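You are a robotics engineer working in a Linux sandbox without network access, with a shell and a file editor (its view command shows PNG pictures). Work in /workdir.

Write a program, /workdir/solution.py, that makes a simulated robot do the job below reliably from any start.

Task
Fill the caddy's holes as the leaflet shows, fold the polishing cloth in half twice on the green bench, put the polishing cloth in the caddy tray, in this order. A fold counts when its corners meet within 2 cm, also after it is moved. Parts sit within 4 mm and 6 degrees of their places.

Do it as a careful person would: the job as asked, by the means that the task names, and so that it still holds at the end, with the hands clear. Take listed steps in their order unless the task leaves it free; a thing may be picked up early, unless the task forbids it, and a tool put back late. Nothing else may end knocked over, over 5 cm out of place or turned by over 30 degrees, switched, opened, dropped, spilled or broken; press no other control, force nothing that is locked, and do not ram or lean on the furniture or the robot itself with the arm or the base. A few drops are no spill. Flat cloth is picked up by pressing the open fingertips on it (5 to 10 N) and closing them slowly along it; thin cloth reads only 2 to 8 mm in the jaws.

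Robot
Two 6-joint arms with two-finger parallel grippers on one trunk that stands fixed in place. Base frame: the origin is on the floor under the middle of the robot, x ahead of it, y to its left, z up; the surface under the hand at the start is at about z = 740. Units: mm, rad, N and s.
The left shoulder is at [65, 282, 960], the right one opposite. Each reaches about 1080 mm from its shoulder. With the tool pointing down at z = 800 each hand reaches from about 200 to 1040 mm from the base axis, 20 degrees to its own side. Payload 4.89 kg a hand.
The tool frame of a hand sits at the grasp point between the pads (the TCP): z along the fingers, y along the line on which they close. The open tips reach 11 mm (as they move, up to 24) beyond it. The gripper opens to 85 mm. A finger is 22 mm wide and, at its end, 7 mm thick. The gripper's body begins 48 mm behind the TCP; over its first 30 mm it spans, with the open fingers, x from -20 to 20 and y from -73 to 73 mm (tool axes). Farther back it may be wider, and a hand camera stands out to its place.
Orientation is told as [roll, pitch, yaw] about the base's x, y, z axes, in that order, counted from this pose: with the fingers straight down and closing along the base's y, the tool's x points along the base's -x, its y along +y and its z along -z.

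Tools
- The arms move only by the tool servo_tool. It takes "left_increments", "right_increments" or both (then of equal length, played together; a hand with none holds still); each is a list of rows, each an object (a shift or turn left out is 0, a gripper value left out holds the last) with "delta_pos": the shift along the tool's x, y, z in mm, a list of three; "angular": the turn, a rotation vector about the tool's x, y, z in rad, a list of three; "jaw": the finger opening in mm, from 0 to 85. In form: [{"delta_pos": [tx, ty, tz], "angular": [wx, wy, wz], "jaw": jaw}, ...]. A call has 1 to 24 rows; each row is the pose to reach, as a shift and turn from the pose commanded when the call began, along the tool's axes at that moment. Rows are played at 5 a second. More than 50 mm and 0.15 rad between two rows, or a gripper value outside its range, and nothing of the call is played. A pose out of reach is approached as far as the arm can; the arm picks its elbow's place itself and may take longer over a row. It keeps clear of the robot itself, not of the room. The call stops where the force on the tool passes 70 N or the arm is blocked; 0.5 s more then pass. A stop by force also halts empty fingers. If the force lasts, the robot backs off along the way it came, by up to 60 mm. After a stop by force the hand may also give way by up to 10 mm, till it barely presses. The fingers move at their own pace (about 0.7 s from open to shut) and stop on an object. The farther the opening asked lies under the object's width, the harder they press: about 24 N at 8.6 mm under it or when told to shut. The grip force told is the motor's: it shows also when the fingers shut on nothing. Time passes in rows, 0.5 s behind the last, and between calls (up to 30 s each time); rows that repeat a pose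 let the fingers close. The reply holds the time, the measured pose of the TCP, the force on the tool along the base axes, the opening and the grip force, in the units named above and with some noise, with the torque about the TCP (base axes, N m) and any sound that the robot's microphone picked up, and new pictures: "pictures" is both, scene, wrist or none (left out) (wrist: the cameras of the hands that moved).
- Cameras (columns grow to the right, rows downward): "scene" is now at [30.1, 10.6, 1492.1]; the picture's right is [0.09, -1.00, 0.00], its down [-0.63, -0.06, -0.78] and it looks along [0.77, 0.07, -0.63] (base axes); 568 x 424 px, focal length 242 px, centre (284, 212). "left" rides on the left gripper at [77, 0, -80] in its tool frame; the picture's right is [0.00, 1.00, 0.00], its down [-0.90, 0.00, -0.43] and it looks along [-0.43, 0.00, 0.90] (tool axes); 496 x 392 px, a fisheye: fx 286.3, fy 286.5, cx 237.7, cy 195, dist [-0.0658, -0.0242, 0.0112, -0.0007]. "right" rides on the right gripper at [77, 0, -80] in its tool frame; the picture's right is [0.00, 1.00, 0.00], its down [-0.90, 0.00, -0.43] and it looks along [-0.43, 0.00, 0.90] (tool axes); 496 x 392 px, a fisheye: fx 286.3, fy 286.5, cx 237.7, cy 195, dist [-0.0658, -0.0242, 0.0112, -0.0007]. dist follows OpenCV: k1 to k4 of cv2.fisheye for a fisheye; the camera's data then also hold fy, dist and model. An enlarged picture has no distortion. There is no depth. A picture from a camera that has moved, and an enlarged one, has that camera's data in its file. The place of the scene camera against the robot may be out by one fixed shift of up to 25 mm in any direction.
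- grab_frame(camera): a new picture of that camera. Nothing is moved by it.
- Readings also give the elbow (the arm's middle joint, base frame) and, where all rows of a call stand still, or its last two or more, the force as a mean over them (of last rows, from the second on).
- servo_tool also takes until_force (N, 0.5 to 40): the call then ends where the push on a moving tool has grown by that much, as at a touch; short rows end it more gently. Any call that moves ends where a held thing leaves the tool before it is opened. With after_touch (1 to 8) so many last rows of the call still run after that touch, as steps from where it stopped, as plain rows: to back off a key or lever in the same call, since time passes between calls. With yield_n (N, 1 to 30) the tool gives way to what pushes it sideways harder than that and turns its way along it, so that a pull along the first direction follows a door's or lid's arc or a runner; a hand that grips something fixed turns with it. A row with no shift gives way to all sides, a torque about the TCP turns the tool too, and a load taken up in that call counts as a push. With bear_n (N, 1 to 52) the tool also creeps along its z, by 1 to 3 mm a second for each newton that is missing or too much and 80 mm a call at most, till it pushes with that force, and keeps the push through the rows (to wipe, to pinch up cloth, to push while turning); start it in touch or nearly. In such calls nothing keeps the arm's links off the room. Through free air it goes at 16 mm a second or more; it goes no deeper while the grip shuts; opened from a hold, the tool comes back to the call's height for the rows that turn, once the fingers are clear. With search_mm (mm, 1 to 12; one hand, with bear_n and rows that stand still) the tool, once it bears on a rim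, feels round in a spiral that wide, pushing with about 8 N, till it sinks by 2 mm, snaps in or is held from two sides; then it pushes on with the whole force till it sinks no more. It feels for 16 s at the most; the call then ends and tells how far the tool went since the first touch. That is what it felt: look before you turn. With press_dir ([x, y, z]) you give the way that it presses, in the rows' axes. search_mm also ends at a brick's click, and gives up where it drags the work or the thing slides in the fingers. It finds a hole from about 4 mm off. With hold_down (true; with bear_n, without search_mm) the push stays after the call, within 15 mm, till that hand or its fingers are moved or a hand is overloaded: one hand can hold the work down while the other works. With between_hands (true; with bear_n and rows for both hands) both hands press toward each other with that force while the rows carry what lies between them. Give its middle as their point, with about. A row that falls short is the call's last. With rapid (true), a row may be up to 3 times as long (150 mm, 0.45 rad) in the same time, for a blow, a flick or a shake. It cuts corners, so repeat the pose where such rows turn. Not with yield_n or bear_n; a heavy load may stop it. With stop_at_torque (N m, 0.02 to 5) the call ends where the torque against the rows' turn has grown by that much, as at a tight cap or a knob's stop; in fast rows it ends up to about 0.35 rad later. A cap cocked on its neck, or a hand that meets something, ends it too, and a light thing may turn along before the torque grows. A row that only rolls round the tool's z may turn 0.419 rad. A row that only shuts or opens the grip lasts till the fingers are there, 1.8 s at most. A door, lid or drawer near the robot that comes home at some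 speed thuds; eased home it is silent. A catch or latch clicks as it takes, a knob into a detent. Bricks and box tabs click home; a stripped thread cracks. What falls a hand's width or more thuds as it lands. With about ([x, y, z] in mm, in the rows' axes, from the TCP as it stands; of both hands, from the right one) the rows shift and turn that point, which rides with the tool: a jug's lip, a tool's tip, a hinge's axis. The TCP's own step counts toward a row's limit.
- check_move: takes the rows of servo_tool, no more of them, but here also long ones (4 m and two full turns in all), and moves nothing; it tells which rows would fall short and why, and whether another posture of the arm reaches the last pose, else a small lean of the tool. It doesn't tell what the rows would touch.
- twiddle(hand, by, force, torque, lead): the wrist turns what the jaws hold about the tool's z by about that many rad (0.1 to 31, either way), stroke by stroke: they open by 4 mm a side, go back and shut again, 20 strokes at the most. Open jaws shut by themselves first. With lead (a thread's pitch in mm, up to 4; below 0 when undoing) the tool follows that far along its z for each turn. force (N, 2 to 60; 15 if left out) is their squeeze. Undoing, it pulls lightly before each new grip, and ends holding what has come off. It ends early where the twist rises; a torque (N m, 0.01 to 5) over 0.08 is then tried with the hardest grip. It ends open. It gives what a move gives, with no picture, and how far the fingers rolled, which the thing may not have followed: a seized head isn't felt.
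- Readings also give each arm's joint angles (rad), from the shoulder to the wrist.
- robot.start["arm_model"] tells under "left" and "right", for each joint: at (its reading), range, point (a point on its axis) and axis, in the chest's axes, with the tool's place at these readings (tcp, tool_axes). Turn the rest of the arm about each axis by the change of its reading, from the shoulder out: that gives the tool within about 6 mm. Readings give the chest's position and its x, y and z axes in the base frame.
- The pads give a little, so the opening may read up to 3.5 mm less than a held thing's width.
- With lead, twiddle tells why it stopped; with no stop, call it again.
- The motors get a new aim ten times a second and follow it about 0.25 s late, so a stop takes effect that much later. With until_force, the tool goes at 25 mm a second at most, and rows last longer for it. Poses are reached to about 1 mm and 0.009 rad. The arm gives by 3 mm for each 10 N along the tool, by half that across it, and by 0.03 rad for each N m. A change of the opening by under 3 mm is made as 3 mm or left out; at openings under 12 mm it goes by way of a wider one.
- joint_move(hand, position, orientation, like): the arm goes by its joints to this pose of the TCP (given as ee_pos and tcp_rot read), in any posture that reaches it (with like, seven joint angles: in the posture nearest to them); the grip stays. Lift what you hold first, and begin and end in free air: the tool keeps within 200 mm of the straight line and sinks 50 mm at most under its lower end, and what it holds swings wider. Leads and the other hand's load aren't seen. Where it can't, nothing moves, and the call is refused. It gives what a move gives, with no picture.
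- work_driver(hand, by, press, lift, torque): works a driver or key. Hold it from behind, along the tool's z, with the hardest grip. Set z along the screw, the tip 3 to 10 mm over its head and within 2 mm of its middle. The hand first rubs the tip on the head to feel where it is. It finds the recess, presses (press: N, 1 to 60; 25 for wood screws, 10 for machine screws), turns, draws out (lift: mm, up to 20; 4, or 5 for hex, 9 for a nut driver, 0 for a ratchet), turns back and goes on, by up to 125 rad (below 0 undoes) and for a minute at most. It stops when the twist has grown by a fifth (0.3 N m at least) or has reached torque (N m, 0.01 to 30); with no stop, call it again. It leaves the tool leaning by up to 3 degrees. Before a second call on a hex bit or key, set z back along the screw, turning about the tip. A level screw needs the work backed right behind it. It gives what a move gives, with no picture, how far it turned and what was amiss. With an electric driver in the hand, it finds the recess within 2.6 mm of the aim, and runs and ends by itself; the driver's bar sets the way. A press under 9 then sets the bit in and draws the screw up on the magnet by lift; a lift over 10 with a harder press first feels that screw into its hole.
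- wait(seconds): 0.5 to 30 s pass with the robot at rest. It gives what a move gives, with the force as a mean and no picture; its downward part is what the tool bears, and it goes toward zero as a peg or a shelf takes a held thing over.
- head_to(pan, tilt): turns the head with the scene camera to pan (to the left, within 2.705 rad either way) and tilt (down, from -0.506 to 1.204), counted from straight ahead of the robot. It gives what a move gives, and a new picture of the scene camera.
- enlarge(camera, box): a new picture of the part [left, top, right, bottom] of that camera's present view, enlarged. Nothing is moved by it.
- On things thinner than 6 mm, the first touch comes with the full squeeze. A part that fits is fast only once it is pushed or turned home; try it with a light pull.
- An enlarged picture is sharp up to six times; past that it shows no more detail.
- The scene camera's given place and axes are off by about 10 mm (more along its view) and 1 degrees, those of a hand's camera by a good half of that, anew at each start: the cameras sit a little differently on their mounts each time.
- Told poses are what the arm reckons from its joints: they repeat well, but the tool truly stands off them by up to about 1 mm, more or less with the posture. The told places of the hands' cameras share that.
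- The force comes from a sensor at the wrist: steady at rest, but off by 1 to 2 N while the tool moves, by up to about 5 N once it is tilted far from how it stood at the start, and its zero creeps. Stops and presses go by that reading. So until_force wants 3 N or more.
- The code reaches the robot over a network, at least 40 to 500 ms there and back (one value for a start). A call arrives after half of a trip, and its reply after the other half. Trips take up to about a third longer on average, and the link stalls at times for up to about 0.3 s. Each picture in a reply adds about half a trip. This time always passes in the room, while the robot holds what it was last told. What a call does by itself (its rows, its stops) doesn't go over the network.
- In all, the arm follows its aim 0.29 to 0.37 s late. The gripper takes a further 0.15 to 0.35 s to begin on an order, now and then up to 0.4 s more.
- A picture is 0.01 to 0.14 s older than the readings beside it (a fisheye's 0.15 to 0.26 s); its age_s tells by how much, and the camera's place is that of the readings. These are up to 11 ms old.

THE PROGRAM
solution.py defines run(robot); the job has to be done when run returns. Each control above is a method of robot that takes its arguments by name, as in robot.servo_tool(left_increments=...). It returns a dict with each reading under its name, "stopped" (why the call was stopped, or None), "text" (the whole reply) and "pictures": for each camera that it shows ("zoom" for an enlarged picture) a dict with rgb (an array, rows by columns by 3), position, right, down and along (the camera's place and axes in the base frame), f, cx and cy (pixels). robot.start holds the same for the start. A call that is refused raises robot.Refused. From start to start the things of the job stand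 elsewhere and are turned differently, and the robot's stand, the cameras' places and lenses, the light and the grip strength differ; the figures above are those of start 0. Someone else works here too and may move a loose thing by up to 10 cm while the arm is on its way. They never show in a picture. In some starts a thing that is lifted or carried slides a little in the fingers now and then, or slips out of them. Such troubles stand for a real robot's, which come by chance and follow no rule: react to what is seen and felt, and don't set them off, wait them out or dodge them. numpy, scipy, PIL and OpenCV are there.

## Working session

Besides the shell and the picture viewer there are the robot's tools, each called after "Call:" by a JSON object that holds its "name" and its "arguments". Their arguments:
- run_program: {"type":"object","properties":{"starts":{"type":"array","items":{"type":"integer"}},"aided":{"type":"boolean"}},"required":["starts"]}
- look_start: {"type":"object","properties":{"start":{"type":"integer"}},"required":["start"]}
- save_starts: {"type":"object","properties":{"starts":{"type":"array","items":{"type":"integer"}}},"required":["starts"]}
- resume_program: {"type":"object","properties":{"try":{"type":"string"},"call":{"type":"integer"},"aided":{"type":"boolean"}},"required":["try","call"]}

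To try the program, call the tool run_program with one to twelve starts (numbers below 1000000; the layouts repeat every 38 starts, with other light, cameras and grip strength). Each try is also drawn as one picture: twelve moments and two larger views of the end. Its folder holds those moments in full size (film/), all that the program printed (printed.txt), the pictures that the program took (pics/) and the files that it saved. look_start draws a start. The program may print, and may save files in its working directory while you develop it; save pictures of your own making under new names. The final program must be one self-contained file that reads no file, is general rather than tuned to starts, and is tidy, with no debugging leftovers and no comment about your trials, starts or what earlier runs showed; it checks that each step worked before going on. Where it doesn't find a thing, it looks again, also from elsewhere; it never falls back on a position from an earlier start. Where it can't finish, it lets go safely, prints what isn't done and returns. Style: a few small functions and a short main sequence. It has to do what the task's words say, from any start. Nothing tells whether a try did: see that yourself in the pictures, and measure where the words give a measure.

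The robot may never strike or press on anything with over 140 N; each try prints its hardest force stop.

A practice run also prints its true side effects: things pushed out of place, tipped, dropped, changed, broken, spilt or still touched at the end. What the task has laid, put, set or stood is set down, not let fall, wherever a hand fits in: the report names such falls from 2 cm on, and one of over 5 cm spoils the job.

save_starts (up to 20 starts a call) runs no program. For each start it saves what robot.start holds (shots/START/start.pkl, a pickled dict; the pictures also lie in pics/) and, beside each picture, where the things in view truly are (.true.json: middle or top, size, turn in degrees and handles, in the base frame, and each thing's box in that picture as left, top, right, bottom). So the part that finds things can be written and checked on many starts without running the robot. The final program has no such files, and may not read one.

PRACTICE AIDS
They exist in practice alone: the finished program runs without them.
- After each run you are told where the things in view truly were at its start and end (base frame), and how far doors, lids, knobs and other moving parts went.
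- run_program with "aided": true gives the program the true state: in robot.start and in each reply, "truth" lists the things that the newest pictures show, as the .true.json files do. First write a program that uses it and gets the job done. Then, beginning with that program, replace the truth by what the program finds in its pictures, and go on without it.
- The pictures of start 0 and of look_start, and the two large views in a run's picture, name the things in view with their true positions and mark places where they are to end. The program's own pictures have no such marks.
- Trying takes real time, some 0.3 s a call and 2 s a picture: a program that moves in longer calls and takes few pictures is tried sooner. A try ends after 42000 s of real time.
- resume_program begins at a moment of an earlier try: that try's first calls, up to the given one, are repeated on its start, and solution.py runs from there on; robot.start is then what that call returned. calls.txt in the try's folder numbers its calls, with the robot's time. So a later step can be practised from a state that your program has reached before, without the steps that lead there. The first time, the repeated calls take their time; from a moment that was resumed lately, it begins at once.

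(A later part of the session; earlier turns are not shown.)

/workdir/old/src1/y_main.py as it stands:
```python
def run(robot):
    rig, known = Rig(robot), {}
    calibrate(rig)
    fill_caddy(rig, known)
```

```bash
cd /workdir; cat src/g_cloth.py
```

```text
# ---------------------------------------------------------------- seeing the cloth

CLOTH = 297.0  # its side
ATTEMPTS = 8
ROUNDS = 18
HEM = 20  # an edge is held this far from its corner
SPLAY = 0.12  # of two hands side by side, to keep their wrists apart

# hems: where the left hand and the right would hold the corner's edges, with x into the cloth;
# flat: if the corner is dog-eared, the corner as it would lie without that
Corner = namedtuple("Corner", "p inward doubt hems flat", defaults=(0, None, None))
Sheet = namedtuple("Sheet", "outline corners cover")  # cover: the share of the whole cloth's area
Site = namedtuple("Site", "front right points")  # the free part of the bench, and the caddy


def margins(points):
    """How far work on the cloth keeps from these points of the caddy and its parts."""
    return np.where(points[:, 2] > BENCH + 70, 110, 50)


def find_site(scene):
    """The bench's front edge, and how near to the caddy a hand may work."""
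    top = largest(tidy(scene.bare | scene.cloth, 7))
    front = np.median([MAP_POINTS[column.argmax(), 0, 0] for column in top.T if column.sum() > 60])
    points = obstacles(scene._replace(cloth=0 * scene.cloth))
    return Site(front - 4, max((points[:, 1] + margins(points)).max(), -90), points)


def corner_at(outline, i, doubt):
    def around(*steps):
        return outline.take(np.add(i, steps), 0, mode="wrap")

    hems = {}
    for hand, side in SIDE.items():
        before, spot, after = around(side * HEM - 16, side * HEM, side * HEM + 16)
        hems[hand] = Pose(spot, turn(heading(after - before) + np.pi / 2))
    a, b, c, d = around(-80, -35, 35, 80)
    u, v, flat = unit(b - a), unit(c - d), None
    if doubt >= 40 and np.cross(u, v)[2] < -0.93:
        meeting = b + u * np.cross(c - b, v)[2] / np.cross(u, v)[2] - 2 * (u + v)
        flat = Corner(meeting, -unit(u + v)) if norm(meeting - outline[i]) < 24 else None
    return Corner(outline[i], unit(np.cross(UP, (around(20, 35) - around(-20, -35)).sum(0))), doubt, hems, flat)


def corners_of(outline):
    """The pointed places of an outline. The less one is like a flat corner of the cloth, the more doubt."""
    def angle(span):
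        a, b = (np.roll(outline, k, 0) - outline for k in (span, -span))
        return np.degrees(np.arctan2(np.cross(b, a)[:, 2], (a * b).sum(1))) % 360

    near, middle, far = angle(10), angle(25), angle(45)
    corners = []
    for i in np.argsort(near + middle):
        if middle[i] < 145 and all(norm(outline[i] - other.p) > 30 for other in corners):
            doubt = (max(near[i] - 104, 0) + max(middle[i] - 98, 0) + 0.5 * max(far[i] - 96, 0)
                     + 0.3 * max(85 - middle[i], 0))
            corners.append(corner_at(outline, i, doubt))
    return corners


def sheet_in(view, centre, site):
    """The cloth as this picture shows it over the bench around centre."""
    cells = 330
    on_green = (centre[0] + np.arange(-cells, cells + 1)[:, None] > site.front + 5) & (centre[2] < BENCH + FLOOR)
    yellow = colours(view.plan(centre, cells, 1.0), np.where(on_green, 0.2, 0.4))[1]
    contours = cv2.findContours(tidy(yellow, 3), cv2.RETR_EXTERNAL, cv2.CHAIN_APPROX_NONE)[0]
    contour = max(contours, key=cv2.contourArea, default=None)
    if contour is None or cv2.contourArea(contour) < 2000:
        raise Trouble("the cloth is not to be seen")
    points = gaussian_filter1d(contour[:, 0, ::-1] - float(cells), 1.5, axis=0, mode="wrap")
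    arc = np.r_[0, np.cumsum(norm(np.diff(points, axis=0), axis=1))]
    outline = centre + np.stack([np.interp(np.arange(arc[-1]), arc, c) for c in (*points.T, 0 * arc)], 1)
    return Sheet(outline, corners_of(outline), cv2.contourArea(contour) / CLOTH ** 2)


def lookout(hand, target):
    """A pose from which the hand's camera sees all round the target, as squarely as the arm allows."""
    yaw = arm_plane(hand, tool(target))[0]
    for tilt in np.arange(0, 0.9, 0.05):
        pose = tool(target, yaw, 0.2 - tilt)
        pose = Pose(pose.at((26, 0, -430)), pose.R)
        if reaches(hand, pose):
            break
    return pose


def see_cloth(rig, site, hand, centre, ground=BENCH):
    """Looks down on the cloth, and again from elsewhere unless it lies around centre."""
    for _ in range(3):
        centre = xyz(centre, ground + 2)
        rig.move({**aside(rig), hand: [lookout(hand, centre)]})
        sheet = sheet_in(rig.view(hand), centre, site)
        SHEET(rig, sheet)
        before, centre = centre, (sheet.outline.min(0) + sheet.outline.max(0)) / 2
        if norm(centre - before) < 100:
            break
    return sheet


def corner_near(sheet, point, within):
    near = [corner for corner in sheet.corners if norm((corner.p - point)[:2]) < within]
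    CLOSE(point, near)
    if not near:
        raise Trouble("a corner of the cloth is not where it should be")
    return min(near, key=lambda corner: corner.doubt + norm(corner.p - point))


def corner_in(view, site, point, within):
    return corner_near(sheet_in(view, xyz(point, BENCH + 2), site), point, within)


def see_folded(rig, site, hand, frame, length, filled=0.92):
    """Checks that the cloth fills a neat oblong, half of its side along the frame's x and this share of it
    along y. Gives the sheet, and the frame at the oblong's corner."""
    sheet = see_cloth(rig, site, hand, frame.at((CLOTH / 4, length * CLOTH / 2, 0)), frame.p[2])
    angle = np.radians(cv2.minAreaRect(sheet.outline[:, :2].astype(np.float32))[2])
    R = frame.R @ turn(wrap(4 * (angle - heading(frame.R[:, 0]))) / 4)
    sides = np.ptp(sheet.outline @ R, axis=0)[:2] / CLOTH
    LOG('OBLONG',*sides,sheet.cover,sheet.cover/sides.prod(),*(sides*CLOTH))
    if np.abs(sides - (0.5, length) - 0.012).max() > 0.028 or sheet.cover < filled * sides.prod():
        raise Trouble("the cloth does not lie neatly folded")
    return sheet, Pose(xyz(R @ (sheet.outline @ R).min(0), frame.p[2]), R)


def flattened(edge):
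    return {hand: corner.flat or corner for hand, corner in edge.items()}


def chord(edge):
    return norm(edge["left"].p - edge["right"].p)


def is_neat(edge, width, within, doubt):
    """Whether an edge lies at its full width, between two flat corners."""
    LOG('NEAT',chord(edge),*[c.doubt for c in edge.values()])
    return abs(chord(edge) - width) < within and max(corner.doubt for corner in edge.values()) < doubt


def edge_in(views, site, frame, width, within):
    """The two corners, by hand, of the flat edge that lies along the frame's y."""
    edge = flattened({hand: corner_in(view, site, frame.at((0, SIDE[hand] * width / 2, 0)), within)
                      for hand, view in zip(HANDS, views)})
    LOG('FREE',*[frame.local(c.p) for c in edge.values()])
    if not is_neat(edge, width, 22, 60):
        raise Trouble("the cloth's edge does not lie flat")
    return edge


def frame_of(edge):
    left, right = edge["left"].p, edge["right"].p
    return Pose(xyz((left + right) / 2, BENCH), turn(heading(left - right) - np.pi / 2))


def corner_of(frame):
    return Corner(frame.p, unit(frame.R @ (1, 1, 0)))


# ---------------------------------------------------------------- taking hold of the cloth

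# drift: how far the hand moves along its y for each mm by which the jaws close
Pinch = namedtuple("Pinch", "pose opening drift")
BITE = np.array([-5, 0, 3])  # from the bench's edge to the fingertips that clamp what juts out


def holders(rig):
    return [hand for hand in HANDS if rig.holds(hand)]


def aside(rig):
    """Routes that take the empty hands out of the way."""
    return {hand: [parked(hand)] for hand in HANDS if hand not in holders(rig)}


def behind(corner, inset, height=3):
    """The pose of a hand over a corner's bisector, closing across it."""
    return tool(xyz(corner.p + inset * corner.inward, BENCH + height) + TIP, heading(corner.inward))


def tip_pinch(hand, corner, deeper=0):
    """Takes just the tip, and so a single corner even from a heap."""
    return Pinch(behind(corner, 4 + deeper), 44, 0)


def hem_pinch(hand, corner, deeper=0):
    """Rucks up the edge beside a corner against the inner finger, which stands still.
    Held so, the cloth hangs flat and can be turned over."""
    hem = corner.hems[hand]
    yaw = heading(hem.R[:, 0]) - SIDE[hand] * np.pi / 2
    return Pinch(tool(hem.at((21 + deeper, 0, 1)) + TIP, yaw), 30, SIDE[hand] / 2)


def can_pinch(site, hand, pinch):
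    return (reaches(hand, pinch.pose.shifted(20 * UP)) and pinch.pose.p[0] > site.front + 24
            and clearance(hand, pinch.pose, pinch.opening, site.points) > 4)


def hover(rig, routes, step=45, jaw=None):
    """Takes hands through two poses each, while any other empty hand gets out of the way."""
    rig.move({**{hand: route * 2 for hand, route in aside(rig).items()}, **routes}, step, jaw)


def close_look(rig, hand, corner):
    """A picture from right over a corner."""
    hover(rig, {hand: [leaned(hand, behind(corner, 45, height)) for height in (170, 85)]})
    return rig.view(hand)


def pinched(rig, hand, pinch):
    """Presses the open fingertips on the cloth and closes them slowly. Tells whether they hold it."""
    pose, opening, drift = pinch
    rig.move({hand: [leaned(hand, pose.shifted(30 * UP))]}, 20, jaw=opening)
    rig.move({hand: [pose]}, 5, until_force=6)
    for _ in range(5):
        width = rig.width(hand)
        closing = [{"jaw": float(jaw), "delta_pos": [0, drift * (width - jaw), 0]}
                   for jaw in [*np.arange(width - 4, 2, -4), 0, 0, 0, 0]]
        if not rig.rows({hand: [{}] * 4 + closing}, bear_n=7)["stopped"]:
            break
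    rig.rows({hand: [{"delta_pos": [0, 0, -5]}] * 2})
    if not rig.holds(hand):
        rig.jaws([hand], [30, 30])
    return rig.holds(hand)


def pinch_up(rig, site, hand, corner, style):
    """Pinches a corner; deeper, if that misses. Gives the corner as it showed from close by."""
    for deeper in (0, 6, 12):
        with contextlib.suppress(Trouble):  # a corner that stands up may not show as one from here
            corner = corner_in(close_look(rig, hand, corner), site, corner.p, 30)
        if pinched(rig, hand, style(hand, corner, deeper)):
            return corner
    raise Trouble("the fingers have missed the cloth")


def slide(rig, frame, goal, spots):
    """Presses open fingertips on these spots of the cloth's frame, and turns and slides the frame to the goal."""
    yaw = -heading(goal.R[:, 0] @ frame.R) / 2

    def over(*heights):
        return {hand: [leaned(hand, tool(xyz(frame.at(spot), BENCH + z + tips(60)), yaw)) for z in heights]
                for hand, spot in spots.items()}

    hover(rig, over(130, 25), 35, 60)
    rig.move(over(0), 3, until_force=4)
    rig.rows({hand: [{}] * 8 for hand in spots}, bear_n=5)
    goal = Pose(xyz(goal.p, frame.p[2]), goal.R)
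    rig.move({hand: [joined(goal, relative(frame, rig.pose(hand)))] for hand in spots}, 7, bear_n=5)
    rig.rise(spots, 110)


def slide_edge_out(rig, site, frame, width, overhang):
    """Slides the cloth till the edge along the frame's y juts out over the bench's front.
    Gives that edge, as if it did not droop, and the front."""
    aparts = {hand: side * (width / 2 - 55) for hand, side in SIDE.items()} if width == CLOTH else {"left": 0}
    hover(rig, {hand: [tool(frame.at((55, y, z)) + TIP) for z in (170, 110)] for hand, y in aparts.items()}, jaw=60)
    edge = edge_in(rig.views(aparts) * 2, site, frame, width, 30)
    goal = Pose(np.array([site.front - overhang, site.right + 185, BENCH]), np.eye(3))
    slide(rig, frame_of(edge), goal, {hand: (55, y, 0) for hand, y in aparts.items()})
    edge = {hand: Pose(goal.at((0, side * chord(edge) / 2, 2)), goal.R) for hand, side in SIDE.items()}
    fronts = []
    for corner, view in zip(edge.values(), rig.views(aparts) * 2):
        fronts.append(front_in(view, site, corner.p[1]))
        if corner_in(view, site, corner.at((6, 0, 0)), 22).p[0] > fronts[-1] - 3.5:
            raise Trouble("a corner of the cloth has been stubbed")
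    LOG('JUT',site.front,*fronts)
    return edge, np.mean(fronts)


def slide_out(rig, site, frame, length, goal, within):
    """Turns and slides the folded cloth till its frame is at the goal. Gives that frame."""
    for _ in range(4):
        sheet, frame = see_folded(rig, site, "left", frame, length)
        if (np.abs([*(goal.p - frame.p)[:2], heading(goal.R[:, 0] @ frame.R)]) < (within, 20, 0.15)).all():
            return frame
        slide(rig, frame, goal, {"left": frame.local(sheet.outline.mean(0))})
        frame = goal
    raise Trouble("the cloth does not slide to the bench's edge")


def front_in(view, site, y):
    """The bench's front edge as a picture from close by shows it."""
    bare = tidy(colours(view.plan(np.array([site.front, y, BENCH]), 120, 1.0))[0], 5)[108:132]
    return site.front - 12 + np.median([column.argmax() for column in bare.T if column[-1]] or [12])


def slanted(hand, tip, angle, tilt):
    """A hand's pose with the fingers closing along the heading angle, and tilted to point that way."""
    R = turn(angle) @ turn(-tilt, (0, 1, 0)) @ tool(UP, -SIDE[hand] * np.pi / 2, -SPLAY).R
    return Pose(tip - R @ TIP, R)


def scooping(hand, tip, tilt, jaw=70):
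    """The pose of a hand that points at the bench, with the tip of its lower finger here."""
    R = slanted(hand, tip, 0, tilt).R
    return Pose(tip + R @ (0, SIDE[hand] * jaw / 2, -tips(jaw)), R)


def scoop(hand, brink, jut, run, tilt):
    """The way on which the lower finger gets under the jutting edge, lifts it and runs along it to the corner.
    The flatter the finger, the less it tends to double a curled corner under."""
    way = [(-jut - 9, -40, 130), (-jut - 9, run, -28), (-3.5, run, -28), (-4, run, -16), (-6, run, -10),
           (-7, run, -3), (-5, run, 3), (-5, 0, 3)]
    tilts = [0.5] + [tilt] * 7  # while they turn, tilted hands would meet
    return [scooping(hand, brink + (x, -SIDE[hand] * y, z), tilt) for (x, y, z), tilt in zip(way, tilts)]


def clamp(rig, corners, brinks, run=0, bend=0):
    """Takes corners, or stacks of them, by their faces at these points of the bench's edge. A thick stack is first
    bent up as it will be when it is laid down, or else its layers would then shift on each other."""
    for tilt in np.arange(1.3, 0.45, -0.1):
        tilts = {"left": tilt, "right": min(tilt + 0.6, 1.4)}  # the left arm is the more cramped
        routes = {hand: scoop(hand, brink, brink[0] - corners[hand].p[0], run, tilts[hand])
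                  for hand, brink in brinks.items()}
        if rig.can_move({hand: routes[hand] + [scooping(hand, brink + BITE - 4, tilts[hand], 0)]
                         for hand, brink in brinks.items()}):
            break
    LOG('TILT',tilt)
    rig.move({hand: route[:1] for hand, route in routes.items()}, 35, jaw=70)
    for hand, route in routes.items():
        rig.move({hand: route[1:2]}, 35, jaw=70)
        rig.move({hand: route[2:]}, 4, jaw=70)
        TIPS(rig, hand)
    closing = [(jaw, np.interp(jaw, (20, 70), (bend, 0))) for jaw in np.linspace(70, 0, 21)]
< truncated lines 324-402 >
...(-60, -150, 320), (150, -130, 310), (270, 150, 50), (290, 180, 10))]
    rig.move(aside(rig))
    rig.move({hand: [leaned(hand, stop) for stop in way]}, 35)


def set_down(rig, site):
    """Lays the cloth on the bench if it is held up, and lifts the hands clear."""
    for _ in range(3):
        with contextlib.suppress(Trouble):  # it may slip from a hand on the way
            release(rig, [hand for hand in HANDS if not rig.holds(hand) or rig.pose(hand).p[2] < BENCH + 60],
                    (0, 0, -17))
            if len(holders(rig)) == 2:
                lay_by_two(rig, site, hang(rig, site))
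            elif holders(rig):
                lay_by_one(rig, site, *holders(rig))
            return release(rig, holders(rig))
    raise Trouble("the cloth cannot be laid down")


def open_edge(sheet, site):
    """The two near corners, by hand, if the cloth lies more or less open."""
    edges = [(np.inf, {})]
    for a, b in itertools.permutations(sheet.corners, 2):
        edge, ahead = {"left": a, "right": b}, unit(np.cross(a.p - b.p, UP))
        short = abs(CLOTH - norm(a.p - b.p))
        if (sheet.cover > 0.58 and short < 100 and ahead[0] > 0.5 and ((sheet.outline - a.p) @ ahead).min() > -35
                and all(can_pinch(site, hand, hem_pinch(hand, edge[hand])) for hand in HANDS)):
            edges.append((a.doubt + b.doubt + 2 * short, edge))
    return min(edges, key=lambda edge: edge[0])[1]


def swivel(rig, site, sheet, edge):
    """Turns the cloth till its right side can be taken as well as its near edge, and looks again."""
    frame = Pose(xyz(sheet.outline.mean(0), BENCH), frame_of(edge).R)
    goal = Pose(np.array([site.front + 250, site.right + 240, BENCH]), turn(-np.pi / 4))
    slide(rig, frame, goal, {"left": (0, 0, 0)})
    return see_cloth(rig, site, "left", goal.p)


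def smooth(rig, corner):
    """One fingertip holds the cloth down while the other strokes a dog ear out."""
    hand = "left" if corner.inward[1] < 0 else "right"
    poses = [spun(behind(corner, 35, 0), angle) for angle in (-np.pi / 2, np.pi / 2)]
    pose = spun(min(poses, key=lambda pose: twist(hand, pose)), 0.06, np.cross(UP, corner.inward), TIP)
    LOG('SMOOTH',corner.p,corner.inward*100)
    hover(rig, {hand: [leaned(hand, pose.shifted(z * UP)) for z in (120, 30)]}, jaw=0)
    rig.move({hand: [leaned(hand, pose)]}, 4, until_force=4)
    outward = -corner.inward @ rig.pose(hand).R
    rig.rows({hand: [{}] * 4 + [{"jaw": jaw, "delta_pos": (jaw / 2 * outward).tolist()}
                                for jaw in (*range(12, 37, 4), 36, 36)]}, bear_n=4)
    TIPS(rig, hand)
    rig.rise([hand], 90)


def is_curled(rig, site, edge):
    """Whether a corner of the edge stands up, by sights of it from over the cloth and from right above."""
    frame, levels = frame_of(edge), BENCH + np.arange(30)[:, None]
    yaw = heading(frame.R[:, 0])
    hover(rig, {"left": [leaned("left", tool(frame.at((120, 0, z)), yaw, 0.45)) for z in (170, 115)]})
    aslant = rig.view("left")
    for hand, corner in edge.items():
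        views = aslant, close_look(rig, hand, corner)
        a, b = (view.cast(corner_in(view, site, corner.p, 35).p, levels) for view in views)
        LOG('CURL',hand,norm(a - b, axis=1).argmin())
        if norm(a - b, axis=1).argmin() > 6:
            return True
    return False


def candidates(rig, sheet):
    """Places for the free hand; first those likeliest to be true corners, the sharp ones that have trailed."""
    corners = sorted(sheet.corners, key=lambda corner: corner.doubt + 0.5 * corner.p[0])
    if not holders(rig):
        return corners + [corner_at(sheet.outline, i, np.inf) for i in range(0, len(sheet.outline), 20)]
    held = rig.pose(*holders(rig)).p
    if sheet.cover > 0.55:
        corners.sort(key=lambda corner: corner.doubt + 0.2 * corner.p[0] + 0.5 * abs(norm(corner.p - held) - 280))
    elif corners and norm(corners[0].p - held) > 380:  # folded right along its diagonal, two corners would lie as one
        tip = norm(sheet.outline - corners[0].p, axis=1).argmin()
        return [corner_at(sheet.outline, (tip + k) % len(sheet.outline), np.inf) for k in (-60, 60)] + corners
    return corners


def next_corner(rig, site, sheet, hand):
    """The best place that the free hand can take without meeting the other one."""
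    for corner in candidates(rig, sheet):
        pinch = tip_pinch(hand, corner)
        stops = [{**rig.poses(), hand: pose} for pose in (pinch.pose, behind(corner, 45, 85))]
        stops += hoist_route(site, stops[0], span_of(stops[0]) - 6)
        clear = not holders(rig) or all(apart(stop, pinch.opening) > 12 for stop in stops)
        if clear and can_pinch(site, hand, pinch):
            return corner
    if not holders(rig):
        raise Trouble("the cloth is out of reach")


def hand_over(rig, site, sheet, hand, doubts):
    """The free hand takes the corner that has trailed, the cloth is laid out anew, and the surer corner is kept."""
    if corner := next_corner(rig, site, sheet, hand):
        doubts[hand] = min(pinch_up(rig, site, hand, corner, tip_pinch).doubt, 200)
    if len(holders(rig)) == 2:
        lay_by_two(rig, site, hang(rig, site, CLOTH - 42))
        keeper, loser = sorted(HANDS, key=doubts.get)
        doubts[keeper] += 60  # a corner that is held for long gets twisted
        release(rig, [loser])
        return
    for keeper in holders(rig):
        if doubts[keeper] == np.inf:  # even trailed towards it, the cloth has stayed out of the free hand's reach
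            release(rig, [keeper])
        else:
            lay_by_one(rig, site, keeper)
            doubts[keeper] += 0 if corner else np.inf


def spread(rig, site, centre, anew):
    """Works hand over hand till the cloth is open, then lays it out by an edge till it lies flat; if anew,
    then at least once. Gives the frame in the middle of its near edge."""
    doubts, lays = {}, 0
    for rounds in range(ROUNDS):
        free = [hand for hand in HANDS if hand not in holders(rig)]
        hand = free[0 if centre[1] > -60 else -1]
        sheet = see_cloth(rig, site, hand, centre)
        if edge := open_edge(sheet, site):
            release(rig, holders(rig))
            if (rounds or not anew) and sheet.cover > 0.75 and is_neat(flattened(edge), CLOTH, 14, 40):
                for ear in filter(None, (corner.flat for corner in sheet.corners)):
                    smooth(rig, ear)
                if lays == 3 or not is_curled(rig, site, flattened(edge)):  # a curl would stand off from the stack
                    return frame_of(flattened(edge))
            if chord(edge) < CLOTH - 28:  # a side that is tucked under falls open only when the cloth hangs by a side
                sheet = swivel(rig, site, sheet, edge)
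                edge = open_edge(sheet, site)
        elif rounds % 6 == 5 and sheet.cover < 0.45:  # the hands may just be swapping the same two corners
            release(rig, holders(rig))
        lays = lays + 1 if edge and lays < 3 else 0  # a tuck that outlasts three of these has to be hung out
        if lays:
            for hand, corner in edge.items():
                pinch_up(rig, site, hand, corner, hem_pinch)
            lay_by_two(rig, site, hang(rig, site))
            release(rig, HANDS)
        else:
            hand_over(rig, site, sheet, hand, doubts)
        centre = (site.front + 180, site.right + 190) if lays or holders(rig) else sheet.outline.mean(0)
    raise Trouble("the cloth does not come to lie flat")


# ---------------------------------------------------------------- folding the cloth

def pat(rig, site, corners):
    """Presses down corners that have just been laid, as they tend to stand off from those under them."""
    def over(hand, corner, *heights):
        poses = [tool(corner.p + 20 * corner.inward + TIP, heading(corner.inward) + a) for a in (-np.pi / 2, np.pi / 2)]
        pose = min(poses, key=lambda pose: twist(hand, pose) + max(10 - clearance(hand, pose, 14, site.points), 0))
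        LOG('PAT',hand,pose.p,twist(hand,pose),clearance(hand, leaned(hand,pose), 14, site.points))
        return [leaned(hand, pose.shifted(z * UP)) for z in heights]

    hover(rig, {hand: over(hand, corner, 120, 30) for hand, corner in corners.items()}, 30, jaw=14)
    rig.move({hand: over(hand, corner, 0) for hand, corner in corners.items()}, 4, until_force=4)
    rig.rows({hand: [{}] * 10 for hand in corners}, bear_n=8)
    rig.rise(corners, 110)


def fold(rig, site, frame, width, overhang):
    """Hangs the cloth by the corners of the edge along the frame's y, draws half of it onto the bench, aslant,
    and lays the held corners on the free ones. Gives the frame between them."""
    edge, front = slide_edge_out(rig, site, frame, width, overhang)
    clamp(rig, edge, {hand: np.array([front, corner.p[1] - 11 * SIDE[hand], BENCH]) for hand, corner in edge.items()},
          60 if width == CLOTH else 0)
    span = hang(rig, site) + 3
    frame = Pose(np.array([site.front + 105, site.right + 60 + width / 2, BENCH]), turn(-np.pi / 6))
    walk(rig, frame, span, ((-235, CLOTH + 20), (-235, 215), (105, 215), (170, 165), (120, 155)), 25)
    frame = frame_of(edge_in(rig.views(HANDS), site, frame, width, 60))
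    walk(rig, frame, span, [(82, 103), (50, 57)], 15, tilt=0.6)
    free = edge_in(rig.views(HANDS), site, frame, width, 32)
    frame, half = frame_of(free), (chord(edge) + chord(free)) / 4
    rig.move({hand: [leaned(hand, holding(Pose(frame.at((x, side * half, z)), frame.R), rig.grips[hand]))
                     for x, z in ((13, 33), (1, 16))] for hand, side in SIDE.items()}, 10)
    [TIPS(rig, hand) for hand in HANDS]
    release(rig, HANDS, (40, 0, -7))
    LOG('LAID',*([frame.local(np.array(TRUTH['polishing cloth']['own_corners'],float)).round().astype(int).tolist()] if TRUTH else []))
    pat(rig, site, {hand: Corner(frame.at((0, SIDE[hand] * half, 0)), unit(frame.R @ (1, -SIDE[hand], 0)))
                    for hand in (HANDS if width == CLOTH else ["left"])})
    return frame


def fold_twice(rig, site, frame):
    """Gives the frame at the stack of all four corners."""
    frame = fold(rig, site, frame, CLOTH, 13)
    end_on = Pose(np.array([site.front + 30, site.right + 185 + CLOTH / 4, BENCH]), turn(-np.pi / 2))
    frame = slide_out(rig, site, Pose(frame.at((0, -CLOTH / 2, 0)), frame.R), 1, end_on, 20)
    frame = fold(rig, site, Pose(frame.at((CLOTH / 4, 0, 0)), frame.R @ turn(np.pi / 2)), CLOTH / 2, 21)
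    return Pose(frame.at((0, CLOTH / 4, 0)), frame.R @ turn(-np.pi / 2))


# ---------------------------------------------------------------- stowing the cloth

def tray_route(site, caddy, grip):
    """The right hand's way of trailing the folded cloth along that diagonal of the tray which suits best,
    and the place where the corners come to lie."""
    options = []
    for angle, skew, steeper in itertools.product((45, 135, 225, 315), (0, -12, 12), (0, 0.2, 0.4, 0.55)):
        frame = joined(caddy, Pose(np.array(TRAY), turn(np.radians(angle + skew))))
        way = [spun(holding(Pose(frame.at((x, 0, z)), frame.R), grip), steeper, frame.R[:, 1], TIP)
               for x, z in ((75, 240), (85, 195), (0, 110), (-92, 10))]
        route = [leaned("right", pose) for pose in way]
        gap = min(clearance("right", pose, 18, site.points) for pose in route)
        options.append((max(12 - gap, 0) + 5 * steeper + abs(skew) / 8 + twist("right", route[-1])
                        + 20 * sum(not reaches("right", pose) for pose in route + way[-1:]),
                        route, Corner(frame.at((-92, 0, 0)), frame.R[:, 0])))
    return min(options, key=lambda option: option[0])[1:]


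def stow(rig, site, caddy, frame):
    """Takes the folded cloth by its four corners and lays it in the tray."""
    goal = Pose(np.array([site.front - 33, site.right + 100, BENCH]), turn(-0.94))
    stack = corner_of(slide_out(rig, site, frame, 0.5, goal, 5))
    front = front_in(close_look(rig, "right", stack), site, stack.p[1])
    clamp(rig, {"right": Pose(stack.p, turn(heading(stack.inward)))},
          {"right": xyz(stack.p + (front - stack.p[0]) / stack.inward[0] * stack.inward, BENCH)}, bend=0.65)
    route, end = tray_route(site, caddy, rig.grips["right"])
    here = rig.pose("right")
    lift = [here.shifted(x * stack.inward + z * UP) for x, z in ((0, 30), (100, 180), (100, 340))]
    rig.move({"right": [leaned("right", pose) for pose in lift + [route[0].shifted(100 * UP)]]}, 35)
    ZOOM(rig, route[0].p, 160)
    rig.move({"right": route}, 20)
    release(rig, ["right"])
    LOG('INTRAY',*([Pose(end.p,turn(heading(end.inward))).local(np.array(TRUTH['polishing cloth']['own_corners'],float)).round().astype(int).tolist()] if TRUTH else []))
    pat(rig, site, {"right": end})
    LOG('PATTED',*([Pose(end.p,turn(heading(end.inward))).local(np.array(TRUTH['polishing cloth']['own_corners'],float)).round().astype(int).tolist()] if TRUTH else []))
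    ZOOM(rig, caddy.at(TRAY), 110)


def check_stowed(rig, site, caddy):
    sheet = see_folded(rig, site, "right", Pose(caddy.at(TRAY - xyz((CLOTH, CLOTH)) / 4), caddy.R), 0.5, 0.89)[0]
    LOG('STOWED',np.abs(caddy.local(sheet.outline) - TRAY)[:, :2].max())
    if np.abs(caddy.local(sheet.outline) - TRAY)[:, :2].max() > 108:
        raise Trouble("the cloth does not lie within the tray")


def unstow(rig, site, caddy):
    """Takes the cloth from the tray back to the bench."""
    poses = [tool(caddy.at(TRAY) + TIP, yaw) for yaw in np.arange(-1.6, 1.6, 0.2)]
    pose = leaned("right", max(poses, key=lambda pose: clearance("right", pose, 44, site.points)))
    hover(rig, {"right": [leaned("right", pose.shifted(z * UP)) for z in (200, 80)]}, jaw=44)
    if not pinched(rig, "right", Pinch(pose, 44, 0)):
        raise Trouble("the fingers have missed the cloth")
    rig.move({"right": [leaned("right", pose.shifted(400 * UP))]}, 30)
    set_down(rig, site)


def pack_cloth(rig, known):
    for attempt in range(ATTEMPTS):
        scene = survey(rig, known, ())
        site = find_site(scene)
        site = site._replace(front=front_in(rig.view("left"), site, site.right + 170))
        LOG('SITE',*site[:2]);_pickle.dump((tuple(site),tuple(scene.places[CADDY.name])),open('site.pkl','wb'))
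        try:
            centre, caddy = MAP_POINTS[largest(scene.cloth)].mean(0), scene.places[CADDY.name]
            if norm(centre - caddy.at(TRAY)) < 100:
                unstow(rig, site, caddy)
                continue
            frame = fold_twice(rig, site, spread(rig, site, centre, anew=attempt > 0))
            stow(rig, site, survey(rig, known, ()).places[CADDY.name], frame)
            return check_stowed(rig, site, survey(rig, known, ()).places[CADDY.name])
        except Trouble as trouble:
            print(f"Trying again: {trouble}")
            set_down(rig, site)
    raise Trouble("the cloth does not lie folded in the tray")
```

```bash
cd /workdir; sed -n 322,405p src/g_cloth.py; cat src/y_main.py; cat dev/straight.py
```

```text
        TIPS(rig, hand)
    closing = [(jaw, np.interp(jaw, (20, 70), (bend, 0))) for jaw in np.linspace(70, 0, 21)]
    rig.rows({hand: [row(rig.pose(hand), scooping(hand, brink + BITE, tilts[hand] - by, jaw), max(jaw - 3.5, 0))
                     for jaw, by in closing] for hand, brink in brinks.items()})
    rig.jaws(corners, [0] * 3)
    [TIPS(rig, hand) for hand in corners]
    for hand, corner in corners.items():
        if not rig.holds(hand):
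            raise Trouble("the fingers have missed the cloth")
        rig.grips[hand] = relative(scooping(hand, brinks[hand] + BITE, 0.9, 0), corner)  # as it is to be laid down


def release(rig, hands, way=(0, 0, -50)):
    """Opens the jaws while a lower finger stays where it is, and draws them off this way of their own, then up."""
    if hands:
        rig.jaws(hands, [12] * 2)
        rig.rows({hand: [{"jaw": 12 + by, "delta_pos": [0, 0.6 * by * rig.pose(hand).R[2, 1], 0]}
                         for by in (6, 12, 18, 18)] for hand in hands})
        rig.move({hand: [leaned(hand, Pose(rig.pose(hand).at(way) + z * UP, rig.pose(hand).R))
                         for z in (0, 100)] for hand in hands}, 20)


# ---------------------------------------------------------------- spreading the cloth

def span_of(poses):
    return norm(poses["left"].at(TIP) - poses["right"].at(TIP))


def abreast(centre, span, angle, yaws=None, tilt=0):
    """Both hands' poses, with the fingertips span apart on a line square to the heading angle."""
    across = turn(angle)[:, 1] * span / 2
    headings = [angle] * 2 if yaws is None else yaws + np.radians([90, -90])
    return {hand: leaned(hand, slanted(hand, centre + side * across, own, tilt))
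            for (hand, side), own in zip(SIDE.items(), headings)}


def together(stops):
    return {hand: [stop[hand] for stop in stops] for hand in stops[0]}


def hoist_route(site, poses, span):
    """The way up to where the cloth hangs free, on which the hands keep their distance."""
    left, right = (poses[hand].at(TIP) for hand in HANDS)
    start = np.r_[(left + right) / 2 + 110 * UP, wrap(heading(left - right) - np.pi / 2),
                  [angles(hand, poses[hand])[2] for hand in HANDS]]
    end = np.r_[site.front + 25, site.right + 160, BENCH + CLOTH + 30, np.radians([0, -90, 90])]
    return [abreast(q[:3], span, q[3], q[4:]) for q in np.linspace(start, end, 5)]


def walk(rig, frame, span, way, step=30, tilt=0, **options):
    """Takes the fingertips abreast through the (x, z) of a frame."""
    stops = [abreast(frame.at((x, 0, z)), span, heading(frame.R[:, 0]), tilt=tilt) for x, z in way]
    return rig.move(together(stops), step, **options)


def hang(rig, site, wanted=0):
    """Hangs the cloth from both hands, which part to the wanted span if it allows. Gives the span."""
    span = min(span_of(rig.poses()) - 6, 335)
    rig.move(together(hoist_route(site, rig.poses(), span)), 35)
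    if span < wanted:
        middle = Pose(np.mean([pose.at(TIP) for pose in rig.poses().values()], 0), np.eye(3))
        taut = walk(rig, middle, wanted, [(0, 0)], 2, until_force=3)
        span = span_of(rig.poses()) - 12 * taut
        LOG('SPAN',span,taut)
    ZOOM(rig, (site.front + 20, site.right + 165, BENCH + 170), 190)
    return span


def lay_by_two(rig, site, span):
    """Lowers the cloth before the bench and draws it up over the edge, so that its lowest corners trail."""
    frame = Pose(np.array([site.front, site.right + max(span / 2, 150), BENCH]), np.eye(3))
    end = 325 if span < CLOTH else 265
    walk(rig, frame, span, ((-80, CLOTH + 20), (-80, 150), (end - 140, 150), (end, 10)))


def lay_by_one(rig, site, hand):
    """Hangs the cloth from one hand, so that it falls open, and trails it over the edge and across the bench."""
    middle = np.array([site.front, site.right + 220, BENCH]) + TIP
    way = [rig.pose(hand).shifted(150 * UP)]
    way += [tool(middle + (x, y * SIDE[hand], z), -SIDE[hand] * np.pi / 2)
            for x, y, z in ((-60, -150, 430), (-60, -150, 320), (150, -130, 310), (270, 150, 50), (290, 180, 10))]
    rig.move(aside(rig))
    rig.move({hand: [leaned(hand, stop) for stop in way]}, 35)

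# ---------------------------------------------------------------- the job

def check_parts(rig, known):
    scene = survey(rig, known, PARTS)
    for part in PARTS:
        if not is_seated(scene, part):
            raise Trouble(f"the {part.name} has left its hole")


def run(robot):
    rig, known = Rig(robot), {}
    undone = "filling the caddy, folding the cloth and putting it in the tray"
    try:
        calibrate(rig)
        fill_caddy(rig, known)
        undone = "folding the cloth and putting it in the tray"
        pack_cloth(rig, known)
        undone = "filling the caddy"
        check_parts(rig, known)
    except Exception as trouble:
        LOG('CRASH' if not isinstance(trouble,Trouble) else 'END',_tb.format_exc())
        print(f"Not done: {undone} ({trouble})")
        with contextlib.suppress(Trouble):
            withdraw(rig)
    with contextlib.suppress(Trouble):
        rig.move(aside(rig))
from common import *
import ast
ns=lib('g_cloth');ns['CLOSE']=lambda *a:None;globals().update(ns)
def rough(sheet,c,frame,side):
    i=norm(sheet.outline-c.p,axis=1).argmin();out=[]
    for sg in (-1,1):
        P=sheet.outline.take(i+sg*np.arange(4,60),0,mode='wrap')[:,:2]
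        Q=P-P.mean(0);n=np.linalg.svd(Q)[2][1];out.append(np.ptp(Q@n))
    return out
rows=[];ims=[]
for f in sorted(sum([glob.glob(f'/workdir/runs/{r}_start*/log.txt') for r in sys.argv[1:]],[])):
    run=f.split('/')[-2];s=open(f).read();pm=picmap(run)
    for att in s.split('\nSITE')[1:]:
        w=att.split();site=Site(float(w[0]),float(w[1]),None)
        folds=att.split('ENTER fold')[1:];line=''
        if len(folds)<2 or 'FOLDED' not in folds[1]: continue
        for k,fo in enumerate(folds):
            fo0=fo.split('LAID')[0]
            n=int(re.findall(r"#(\d+) .*'pictures'",fo0)[-1])
            cl=re.findall(r'CLOSE \[.*?\] \((\S+?),(\S+?)\) d(\d+)',fo0)[-2:]
            C=np.array(ast.literal_eval(re.search(r'FOLDED \S+ (.*)',fo)[1]),float)
            g=lambda C:max(np.linalg.norm(p-q) for p in C for q in C)
            gaps=[g(C[C[:,1]>0]),g(C[C[:,1]<0])] if k==0 else [g(C)]
            for (h,side),c in zip(SIDE.items(),cl):
                v=getview(ns,run,n,h);p=np.array([float(c[0]),float(c[1]),742]);sh=sheet_in(v,p,site);cc=corner_near(sh,p,20)
                r=rough(sh,cc,None,side);line+=f' {max(r):4.1f}/{cc.doubt:<3.0f}'
            line+=' g'+' '.join(f'{x:2.0f}' for x in gaps)+' |'
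        C=np.array(ast.literal_eval(re.findall(r'cloth (\[\[.*?\]\])',att)[-1]),float)
        print(run.replace('_start','/'),line,f'{g(C):.0f}',flush=True)
```

```bash
cd /workdir; cat src/a_head.py src/b_models.py src/c_view.py
```

```text
"""Packs the polishing kit: four parts go into the caddy's holes, then the cloth is spread,
folded twice and laid in the tray. Lengths are in mm, angles in rad, in the base frame."""
import contextlib
import itertools
from collections import namedtuple

import cv2
import numpy as np
from scipy.ndimage import gaussian_filter1d
from scipy.optimize import least_squares
from scipy.spatial.transform import Rotation

BENCH = 740.0
HANDS = ("left", "right")
SIDE = {"left": 1, "right": -1}
UP = np.array([0.0, 0.0, 1.0])
norm = np.linalg.norm


class Trouble(Exception):
    """A step did not work."""


class Miss(Trouble):
    """The jaws did not get hold of a part."""


# ---------------------------------------------------------------- geometry

class Pose(namedtuple("Pose", "p R")):
    """A position and a rotation matrix."""

    def at(self, points):
        return np.asarray(points, float) @ self.R.T + self.p

    def local(self, points):
        return (points - self.p) @ self.R

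    def shifted(self, by):
        return Pose(self.p + by, self.R)


def joined(outer, inner):
    return Pose(outer.at(inner.p), outer.R @ inner.R)


def relative(outer, pose):
    return Pose(outer.local(pose.p), outer.R.T @ pose.R)


def turn(angle, axis=UP):
    return Rotation.from_rotvec(angle * np.asarray(axis, float)).as_matrix()


def xyz(point, z=0.0):
    return np.array([point[0], point[1], z], float)


def unit(v):
    return v / (norm(v, axis=-1, keepdims=True) + 1e-9)


def heading(v):
    return np.arctan2(v[1], v[0])


def wrap(angle):
    return (angle + np.pi) % (2 * np.pi) - np.pi


def tool(point, yaw=0.0, pitch=0.0):
    """A hand's pose. With no yaw and pitch the fingers point down and close along y."""
    return Pose(np.array(point, float), turn(yaw) @ turn(np.pi + pitch, (0, 1, 0)))


# ---------------------------------------------------------------- what the things look like
# A shape is a list of convex pieces, each with its colour; its origin is the middle of its foot.

GREEN, WOOD = (70, 110, 85), (205, 175, 140)


def ring(radius, z, x=0.0, y=0.0):
    a = np.linspace(0, 2 * np.pi, 48, endpoint=False)
    return np.c_[x + radius * np.cos(a), y + radius * np.sin(a), np.full(len(a), z)]


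def oblong(length, width, z, x=0.0, y=0.0):
    return np.array([[x + i * length / 2, y + j * width / 2, z]
                     for i, j in ((-1, -1), (1, -1), (1, 1), (-1, 1))])


def lathe(*bands):
    """A round shape from bands (lower z, its radius, upper z, its radius, colour)."""
    return [(np.r_[ring(r0, z0), ring(r1, z1)], colour) for z0, r0, z1, r1, colour in bands]


def caddy_shape():
    """The outer box, the tray's floor, the rims, the rack and the rack's four holes."""
    shade = (120, 95, 68)
    pieces = [(np.r_[oblong(220, 303, 0), oblong(220, 303, RIM)], shade),
              (oblong(204, 209, FLOOR, y=TRAY[1]), (175, 155, 115)),
              (oblong(220, 8, RIM, y=-147.5), WOOD), (oblong(220, 86, RIM, y=RACK), WOOD)]
    pieces += [(oblong(8, 303, RIM, x), WOOD) for x in (-106, 106)]
    pieces += [(ring(radius, RIM, x, RACK), shade) for radius, x in ((23, -79), (15, -31), (28, 24))]
    return pieces + [(oblong(38, 72, RIM, 83, RACK), shade)]


def block_shape():
    """The cork block, and its faces, of which the upper one shows lighter."""
    corners = np.r_[oblong(36, 70, 0), oblong(36, 70, 45)]
    faces = [corners[axis == end] for axis in corners.T for end in set(axis)]
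    return [(corners, (135, 90, 52))] + [(face, (195, 140, 88)) for face in faces]


RIM, FLOOR, RACK, TRAY = 28.0, 6.0, 108.5, (0.0, -39.0, 6.0)

# period: the turn after which a thing looks the same again (0 if it is round); width: between
# the jaws; grip: the height at which it is held; hole: its place along the caddy's rack.
Thing = namedtuple("Thing", "name period width grip hole shape")
CADDY = Thing("caddy", 2 * np.pi, None, None, None, caddy_shape())
PARTS = (  # in the leaflet's order
    Thing("shellac bottle", 0, 44, 76, -79, lathe(
        (0, 22, 28, 22, (50, 75, 45)), (28, 22, 67.5, 22, (200, 195, 175)),
        (67.5, 22, 75, 22, (85, 50, 22)), (75, 22, 90, 10, (100, 55, 20)),
        (100.5, 12.5, 116, 12.5, (35, 35, 38)))),
    Thing("oil dropper", 0, 28, 62, -31, lathe(
        (0, 14, 61.5, 14, (180, 185, 185)), (61.5, 14, 72, 8, (190, 195, 195)),
        (71.5, 8.5, 83.5, 8.5, (150, 35, 35)), (83.5, 3.5, 102, 2, (140, 28, 28)))),
    Thing("beeswax jar", 0, 56, 50, 24, lathe(
        (0, 27, 11.5, 27, (140, 150, 140)), (11.5, 27, 41.5, 27, (28, 65, 45)),
        (41.5, 28, 52.5, 28, (100, 85, 25)), (52.5, 28, 54, 26.5, (165, 125, 35)))),
    Thing("cork block", np.pi, 70, 43, 83, block_shape()),
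)


# ---------------------------------------------------------------- pictures

class View:
    """A picture and its camera, whose pose is corrected by a shift and a turn of its mount."""

    def __init__(self, picture, mount=np.zeros(6)):
        self.picture, self.rgb, self.mount = picture, picture["rgb"], mount
        told = np.array([picture["right"], picture["down"], picture["along"]])
        self.eye = picture["position"] + mount[:3] @ told
        self.axes = turn(1.0, mount[3:]) @ told

    def pixels(self, points):
        x, y, z = np.moveaxis((points - self.eye) @ self.axes.T, -1, 0)
        lens = self.picture
        if lens.get("model") == "fisheye":
            r = np.hypot(x, y) + 1e-9
            angle = np.arctan2(r, z)
            scale = angle * np.polyval([*lens["dist"][::-1], 1], angle ** 2) / r
        else:
            scale = 1 / np.maximum(z, 1.0)
        return np.stack([lens["cx"] + lens["f"] * x * scale,
                         lens["cy"] + lens.get("fy", lens["f"]) * y * scale], -1)

    def plan(self, centre, cells, cell, image=None):
        """The picture cast onto the level plane around centre; rows run along x, columns along y."""
        image = self.rgb if image is None else image
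        coarser = cell * self.picture["f"] / norm(centre - self.eye)
        if coarser > 1.3:
            image = cv2.GaussianBlur(image, None, 0.4 * coarser)
        x, y = np.mgrid[-cells:cells + 1, -cells:cells + 1] * cell
        where = self.pixels(centre + np.dstack([x, y, 0 * x])).astype(np.float32)
        return cv2.remap(image, where, None, cv2.INTER_LINEAR)

    def showing(self, rgb):
        return View({**self.picture, "rgb": rgb}, self.mount)

    def cast(self, points, z):
        """Where the lines of sight through the points meet the level z."""
        rays = points - self.eye
        return self.eye + rays * (z - self.eye[2]) / np.minimum(rays[..., 2:], -1.0)


def draw(view, shape, pose, centre, cell, ground):
    """What View.plan would show around centre if the shape stood at this pose."""
    pieces = [(pose.at(points), colour) for points, colour in shape]
    solids = [(points, colour) for points, colour in pieces if np.ptp(points[:, 2]) > 1 and len(points) > 4]
    base = solids[0][0][:, 2].min()
    tops = [(points, colour) for points, colour in pieces if np.ptp(points[:, 2]) < 1 and points[0, 2] > base + 1]
    if (view.eye - centre) @ pose.R[:, 2] < 0:
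        solids.reverse()
    pieces = [(view.cast(points, centre[2]) - centre, colour) for points, colour in solids + tops]
    cells = int(min(max(np.abs(points).max() for points, _ in pieces) / cell, 400)) + 6
    size = 2 * cells + 1
    image = np.full((3 * size, 3 * size, 3), ground, np.uint8)
    for points, colour in pieces:
        corners = np.round(((points[:, 1::-1] / cell + cells) * 3 + 1) * 16).astype(np.int32)
        cv2.fillConvexPoly(image, cv2.convexHull(corners), colour, shift=4)
    return cv2.resize(image, (size, size), interpolation=cv2.INTER_AREA)


def edges(image):
    """Colour gradients, about 1 long at any clear edge whatever the light."""
    level = cv2.GaussianBlur(np.log(image.astype(np.float32) + 15), None, 1.0)
    level -= 0.6 * level.mean(2, keepdims=True)
    slopes = [cv2.Sobel(level, -1, i, 1 - i, scale=0.125) for i in (0, 1)]
    size = np.sqrt((slopes[0] ** 2 + slopes[1] ** 2).sum(2, keepdims=True) + 0.04 ** 2)
    return [slope / size for slope in slopes]


def summit(before, best, after):
    """The offset of a parabola's top from the middle one of three values."""
    return np.clip(0.5 * (after - before) / max(2 * best - before - after, 1e-6), -1, 1)


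def foot(shape, pose):
    """How high a shape's lowest point is over the bench."""
    return min(pose.at(points)[:, 2].min() for points, _ in shape) - BENCH


def match(view, shape, pose, reach, cell, ground=None):
    """Slides the shape by up to reach to where its edges fit best: (fit from 0 to 1, pose)."""
    ground = ground or (WOOD if foot(shape, pose) > 2 else GREEN)
    centre = pose.at(np.mean([points.mean(0) for points, _ in shape], 0) * UP)
    model = edges(draw(view, shape, pose, centre, cell, ground))
    steps = int(reach / cell) + 1
    seen = edges(view.plan(centre, len(model[0]) // 2 + steps, cell))
    shown = view.plan(centre, len(model[0]) // 2, cell, np.ones(view.rgb.shape[:2], np.float32))
    weight = np.square(model).sum((0, 3))
    fit = sum(cv2.matchTemplate(a, b, cv2.TM_CCORR) for a, b in zip(seen, model))
    fit /= max((weight * shown).sum(), 0.6 * weight.sum())
    i, j = np.add(np.unravel_index(fit[1:-1, 1:-1].argmax(), (2 * steps - 1,) * 2), 1)
    best = np.array([i + summit(*fit[i - 1:i + 2, j]), j + summit(*fit[i, j - 1:j + 2])])
    return float(fit[i, j]), pose.shifted(xyz((best - steps) * cell))


def best_fit(fits):
    return max(fits, key=lambda fit: fit[0])


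def spun(pose, angle, axis=UP, pivot=(0, 0, 0)):
    """The pose turned about one of its own points."""
    R = turn(angle, axis) @ pose.R
    return Pose(pose.at(pivot) - R @ pivot, R)


STANDING = Pose(np.zeros(3), np.eye(3))


def upright(pose):
    return pose.R[2, 2] > 0.99


def refine(view, thing, pose, cells):
    """Fits place and turn on ever finer grids: (fit, pose)."""
    points = np.vstack([points for points, _ in thing.shape])
    middle = (0, 0, points[:, 2].max() / 2)
    for cell in cells:
        if thing.period or not upright(pose):
            step = 1.5 * cell / norm(points - middle, axis=1).max()
            fits = [match(view, thing.shape, spun(pose, k * step, UP, middle), 4 * cell, cell)
                    for k in range(-2, 3)]
            k = 1 + int(np.argmax([fit for fit, _ in fits[1:-1]]))
            rest = summit(*[fit for fit, _ in fits[k - 1:k + 2]])
            pose = spun(fits[k][1], rest * step, UP, middle)
        fit, pose = match(view, thing.shape, pose, 4 * cell, cell)
    return fit, pose


def placings(thing, spot, stances, step):
    """The different poses, this many degrees apart, that a thing can take on a spot."""
    return [joined(Pose(spot, turn(yaw)), stance) for stance in stances
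            for yaw in np.arange(0, (thing.period if upright(stance) else 2 * np.pi) + 1e-6, np.radians(step))]


def search(view, thing, centre, reach, stances=(STANDING,)):
    """The best fit of a thing that rests within reach of centre: (fit, pose)."""
    cell, tile, step = (7, 300, 6) if thing is CADDY else (3, 130, 15)
    count = round(reach / tile)
    fits = [match(view, thing.shape, pose, tile / 2 + cell, cell)
            for i, j in itertools.product(range(-count, count + 1), repeat=2)
            for pose in placings(thing, xyz(centre, BENCH) + (i * tile, j * tile, 0), stances, step)]
    fits.sort(key=lambda fit: -fit[0])
    return best_fit(refine(view, thing, pose, (cell, cell / 2)) for _, pose in fits[:6])
```

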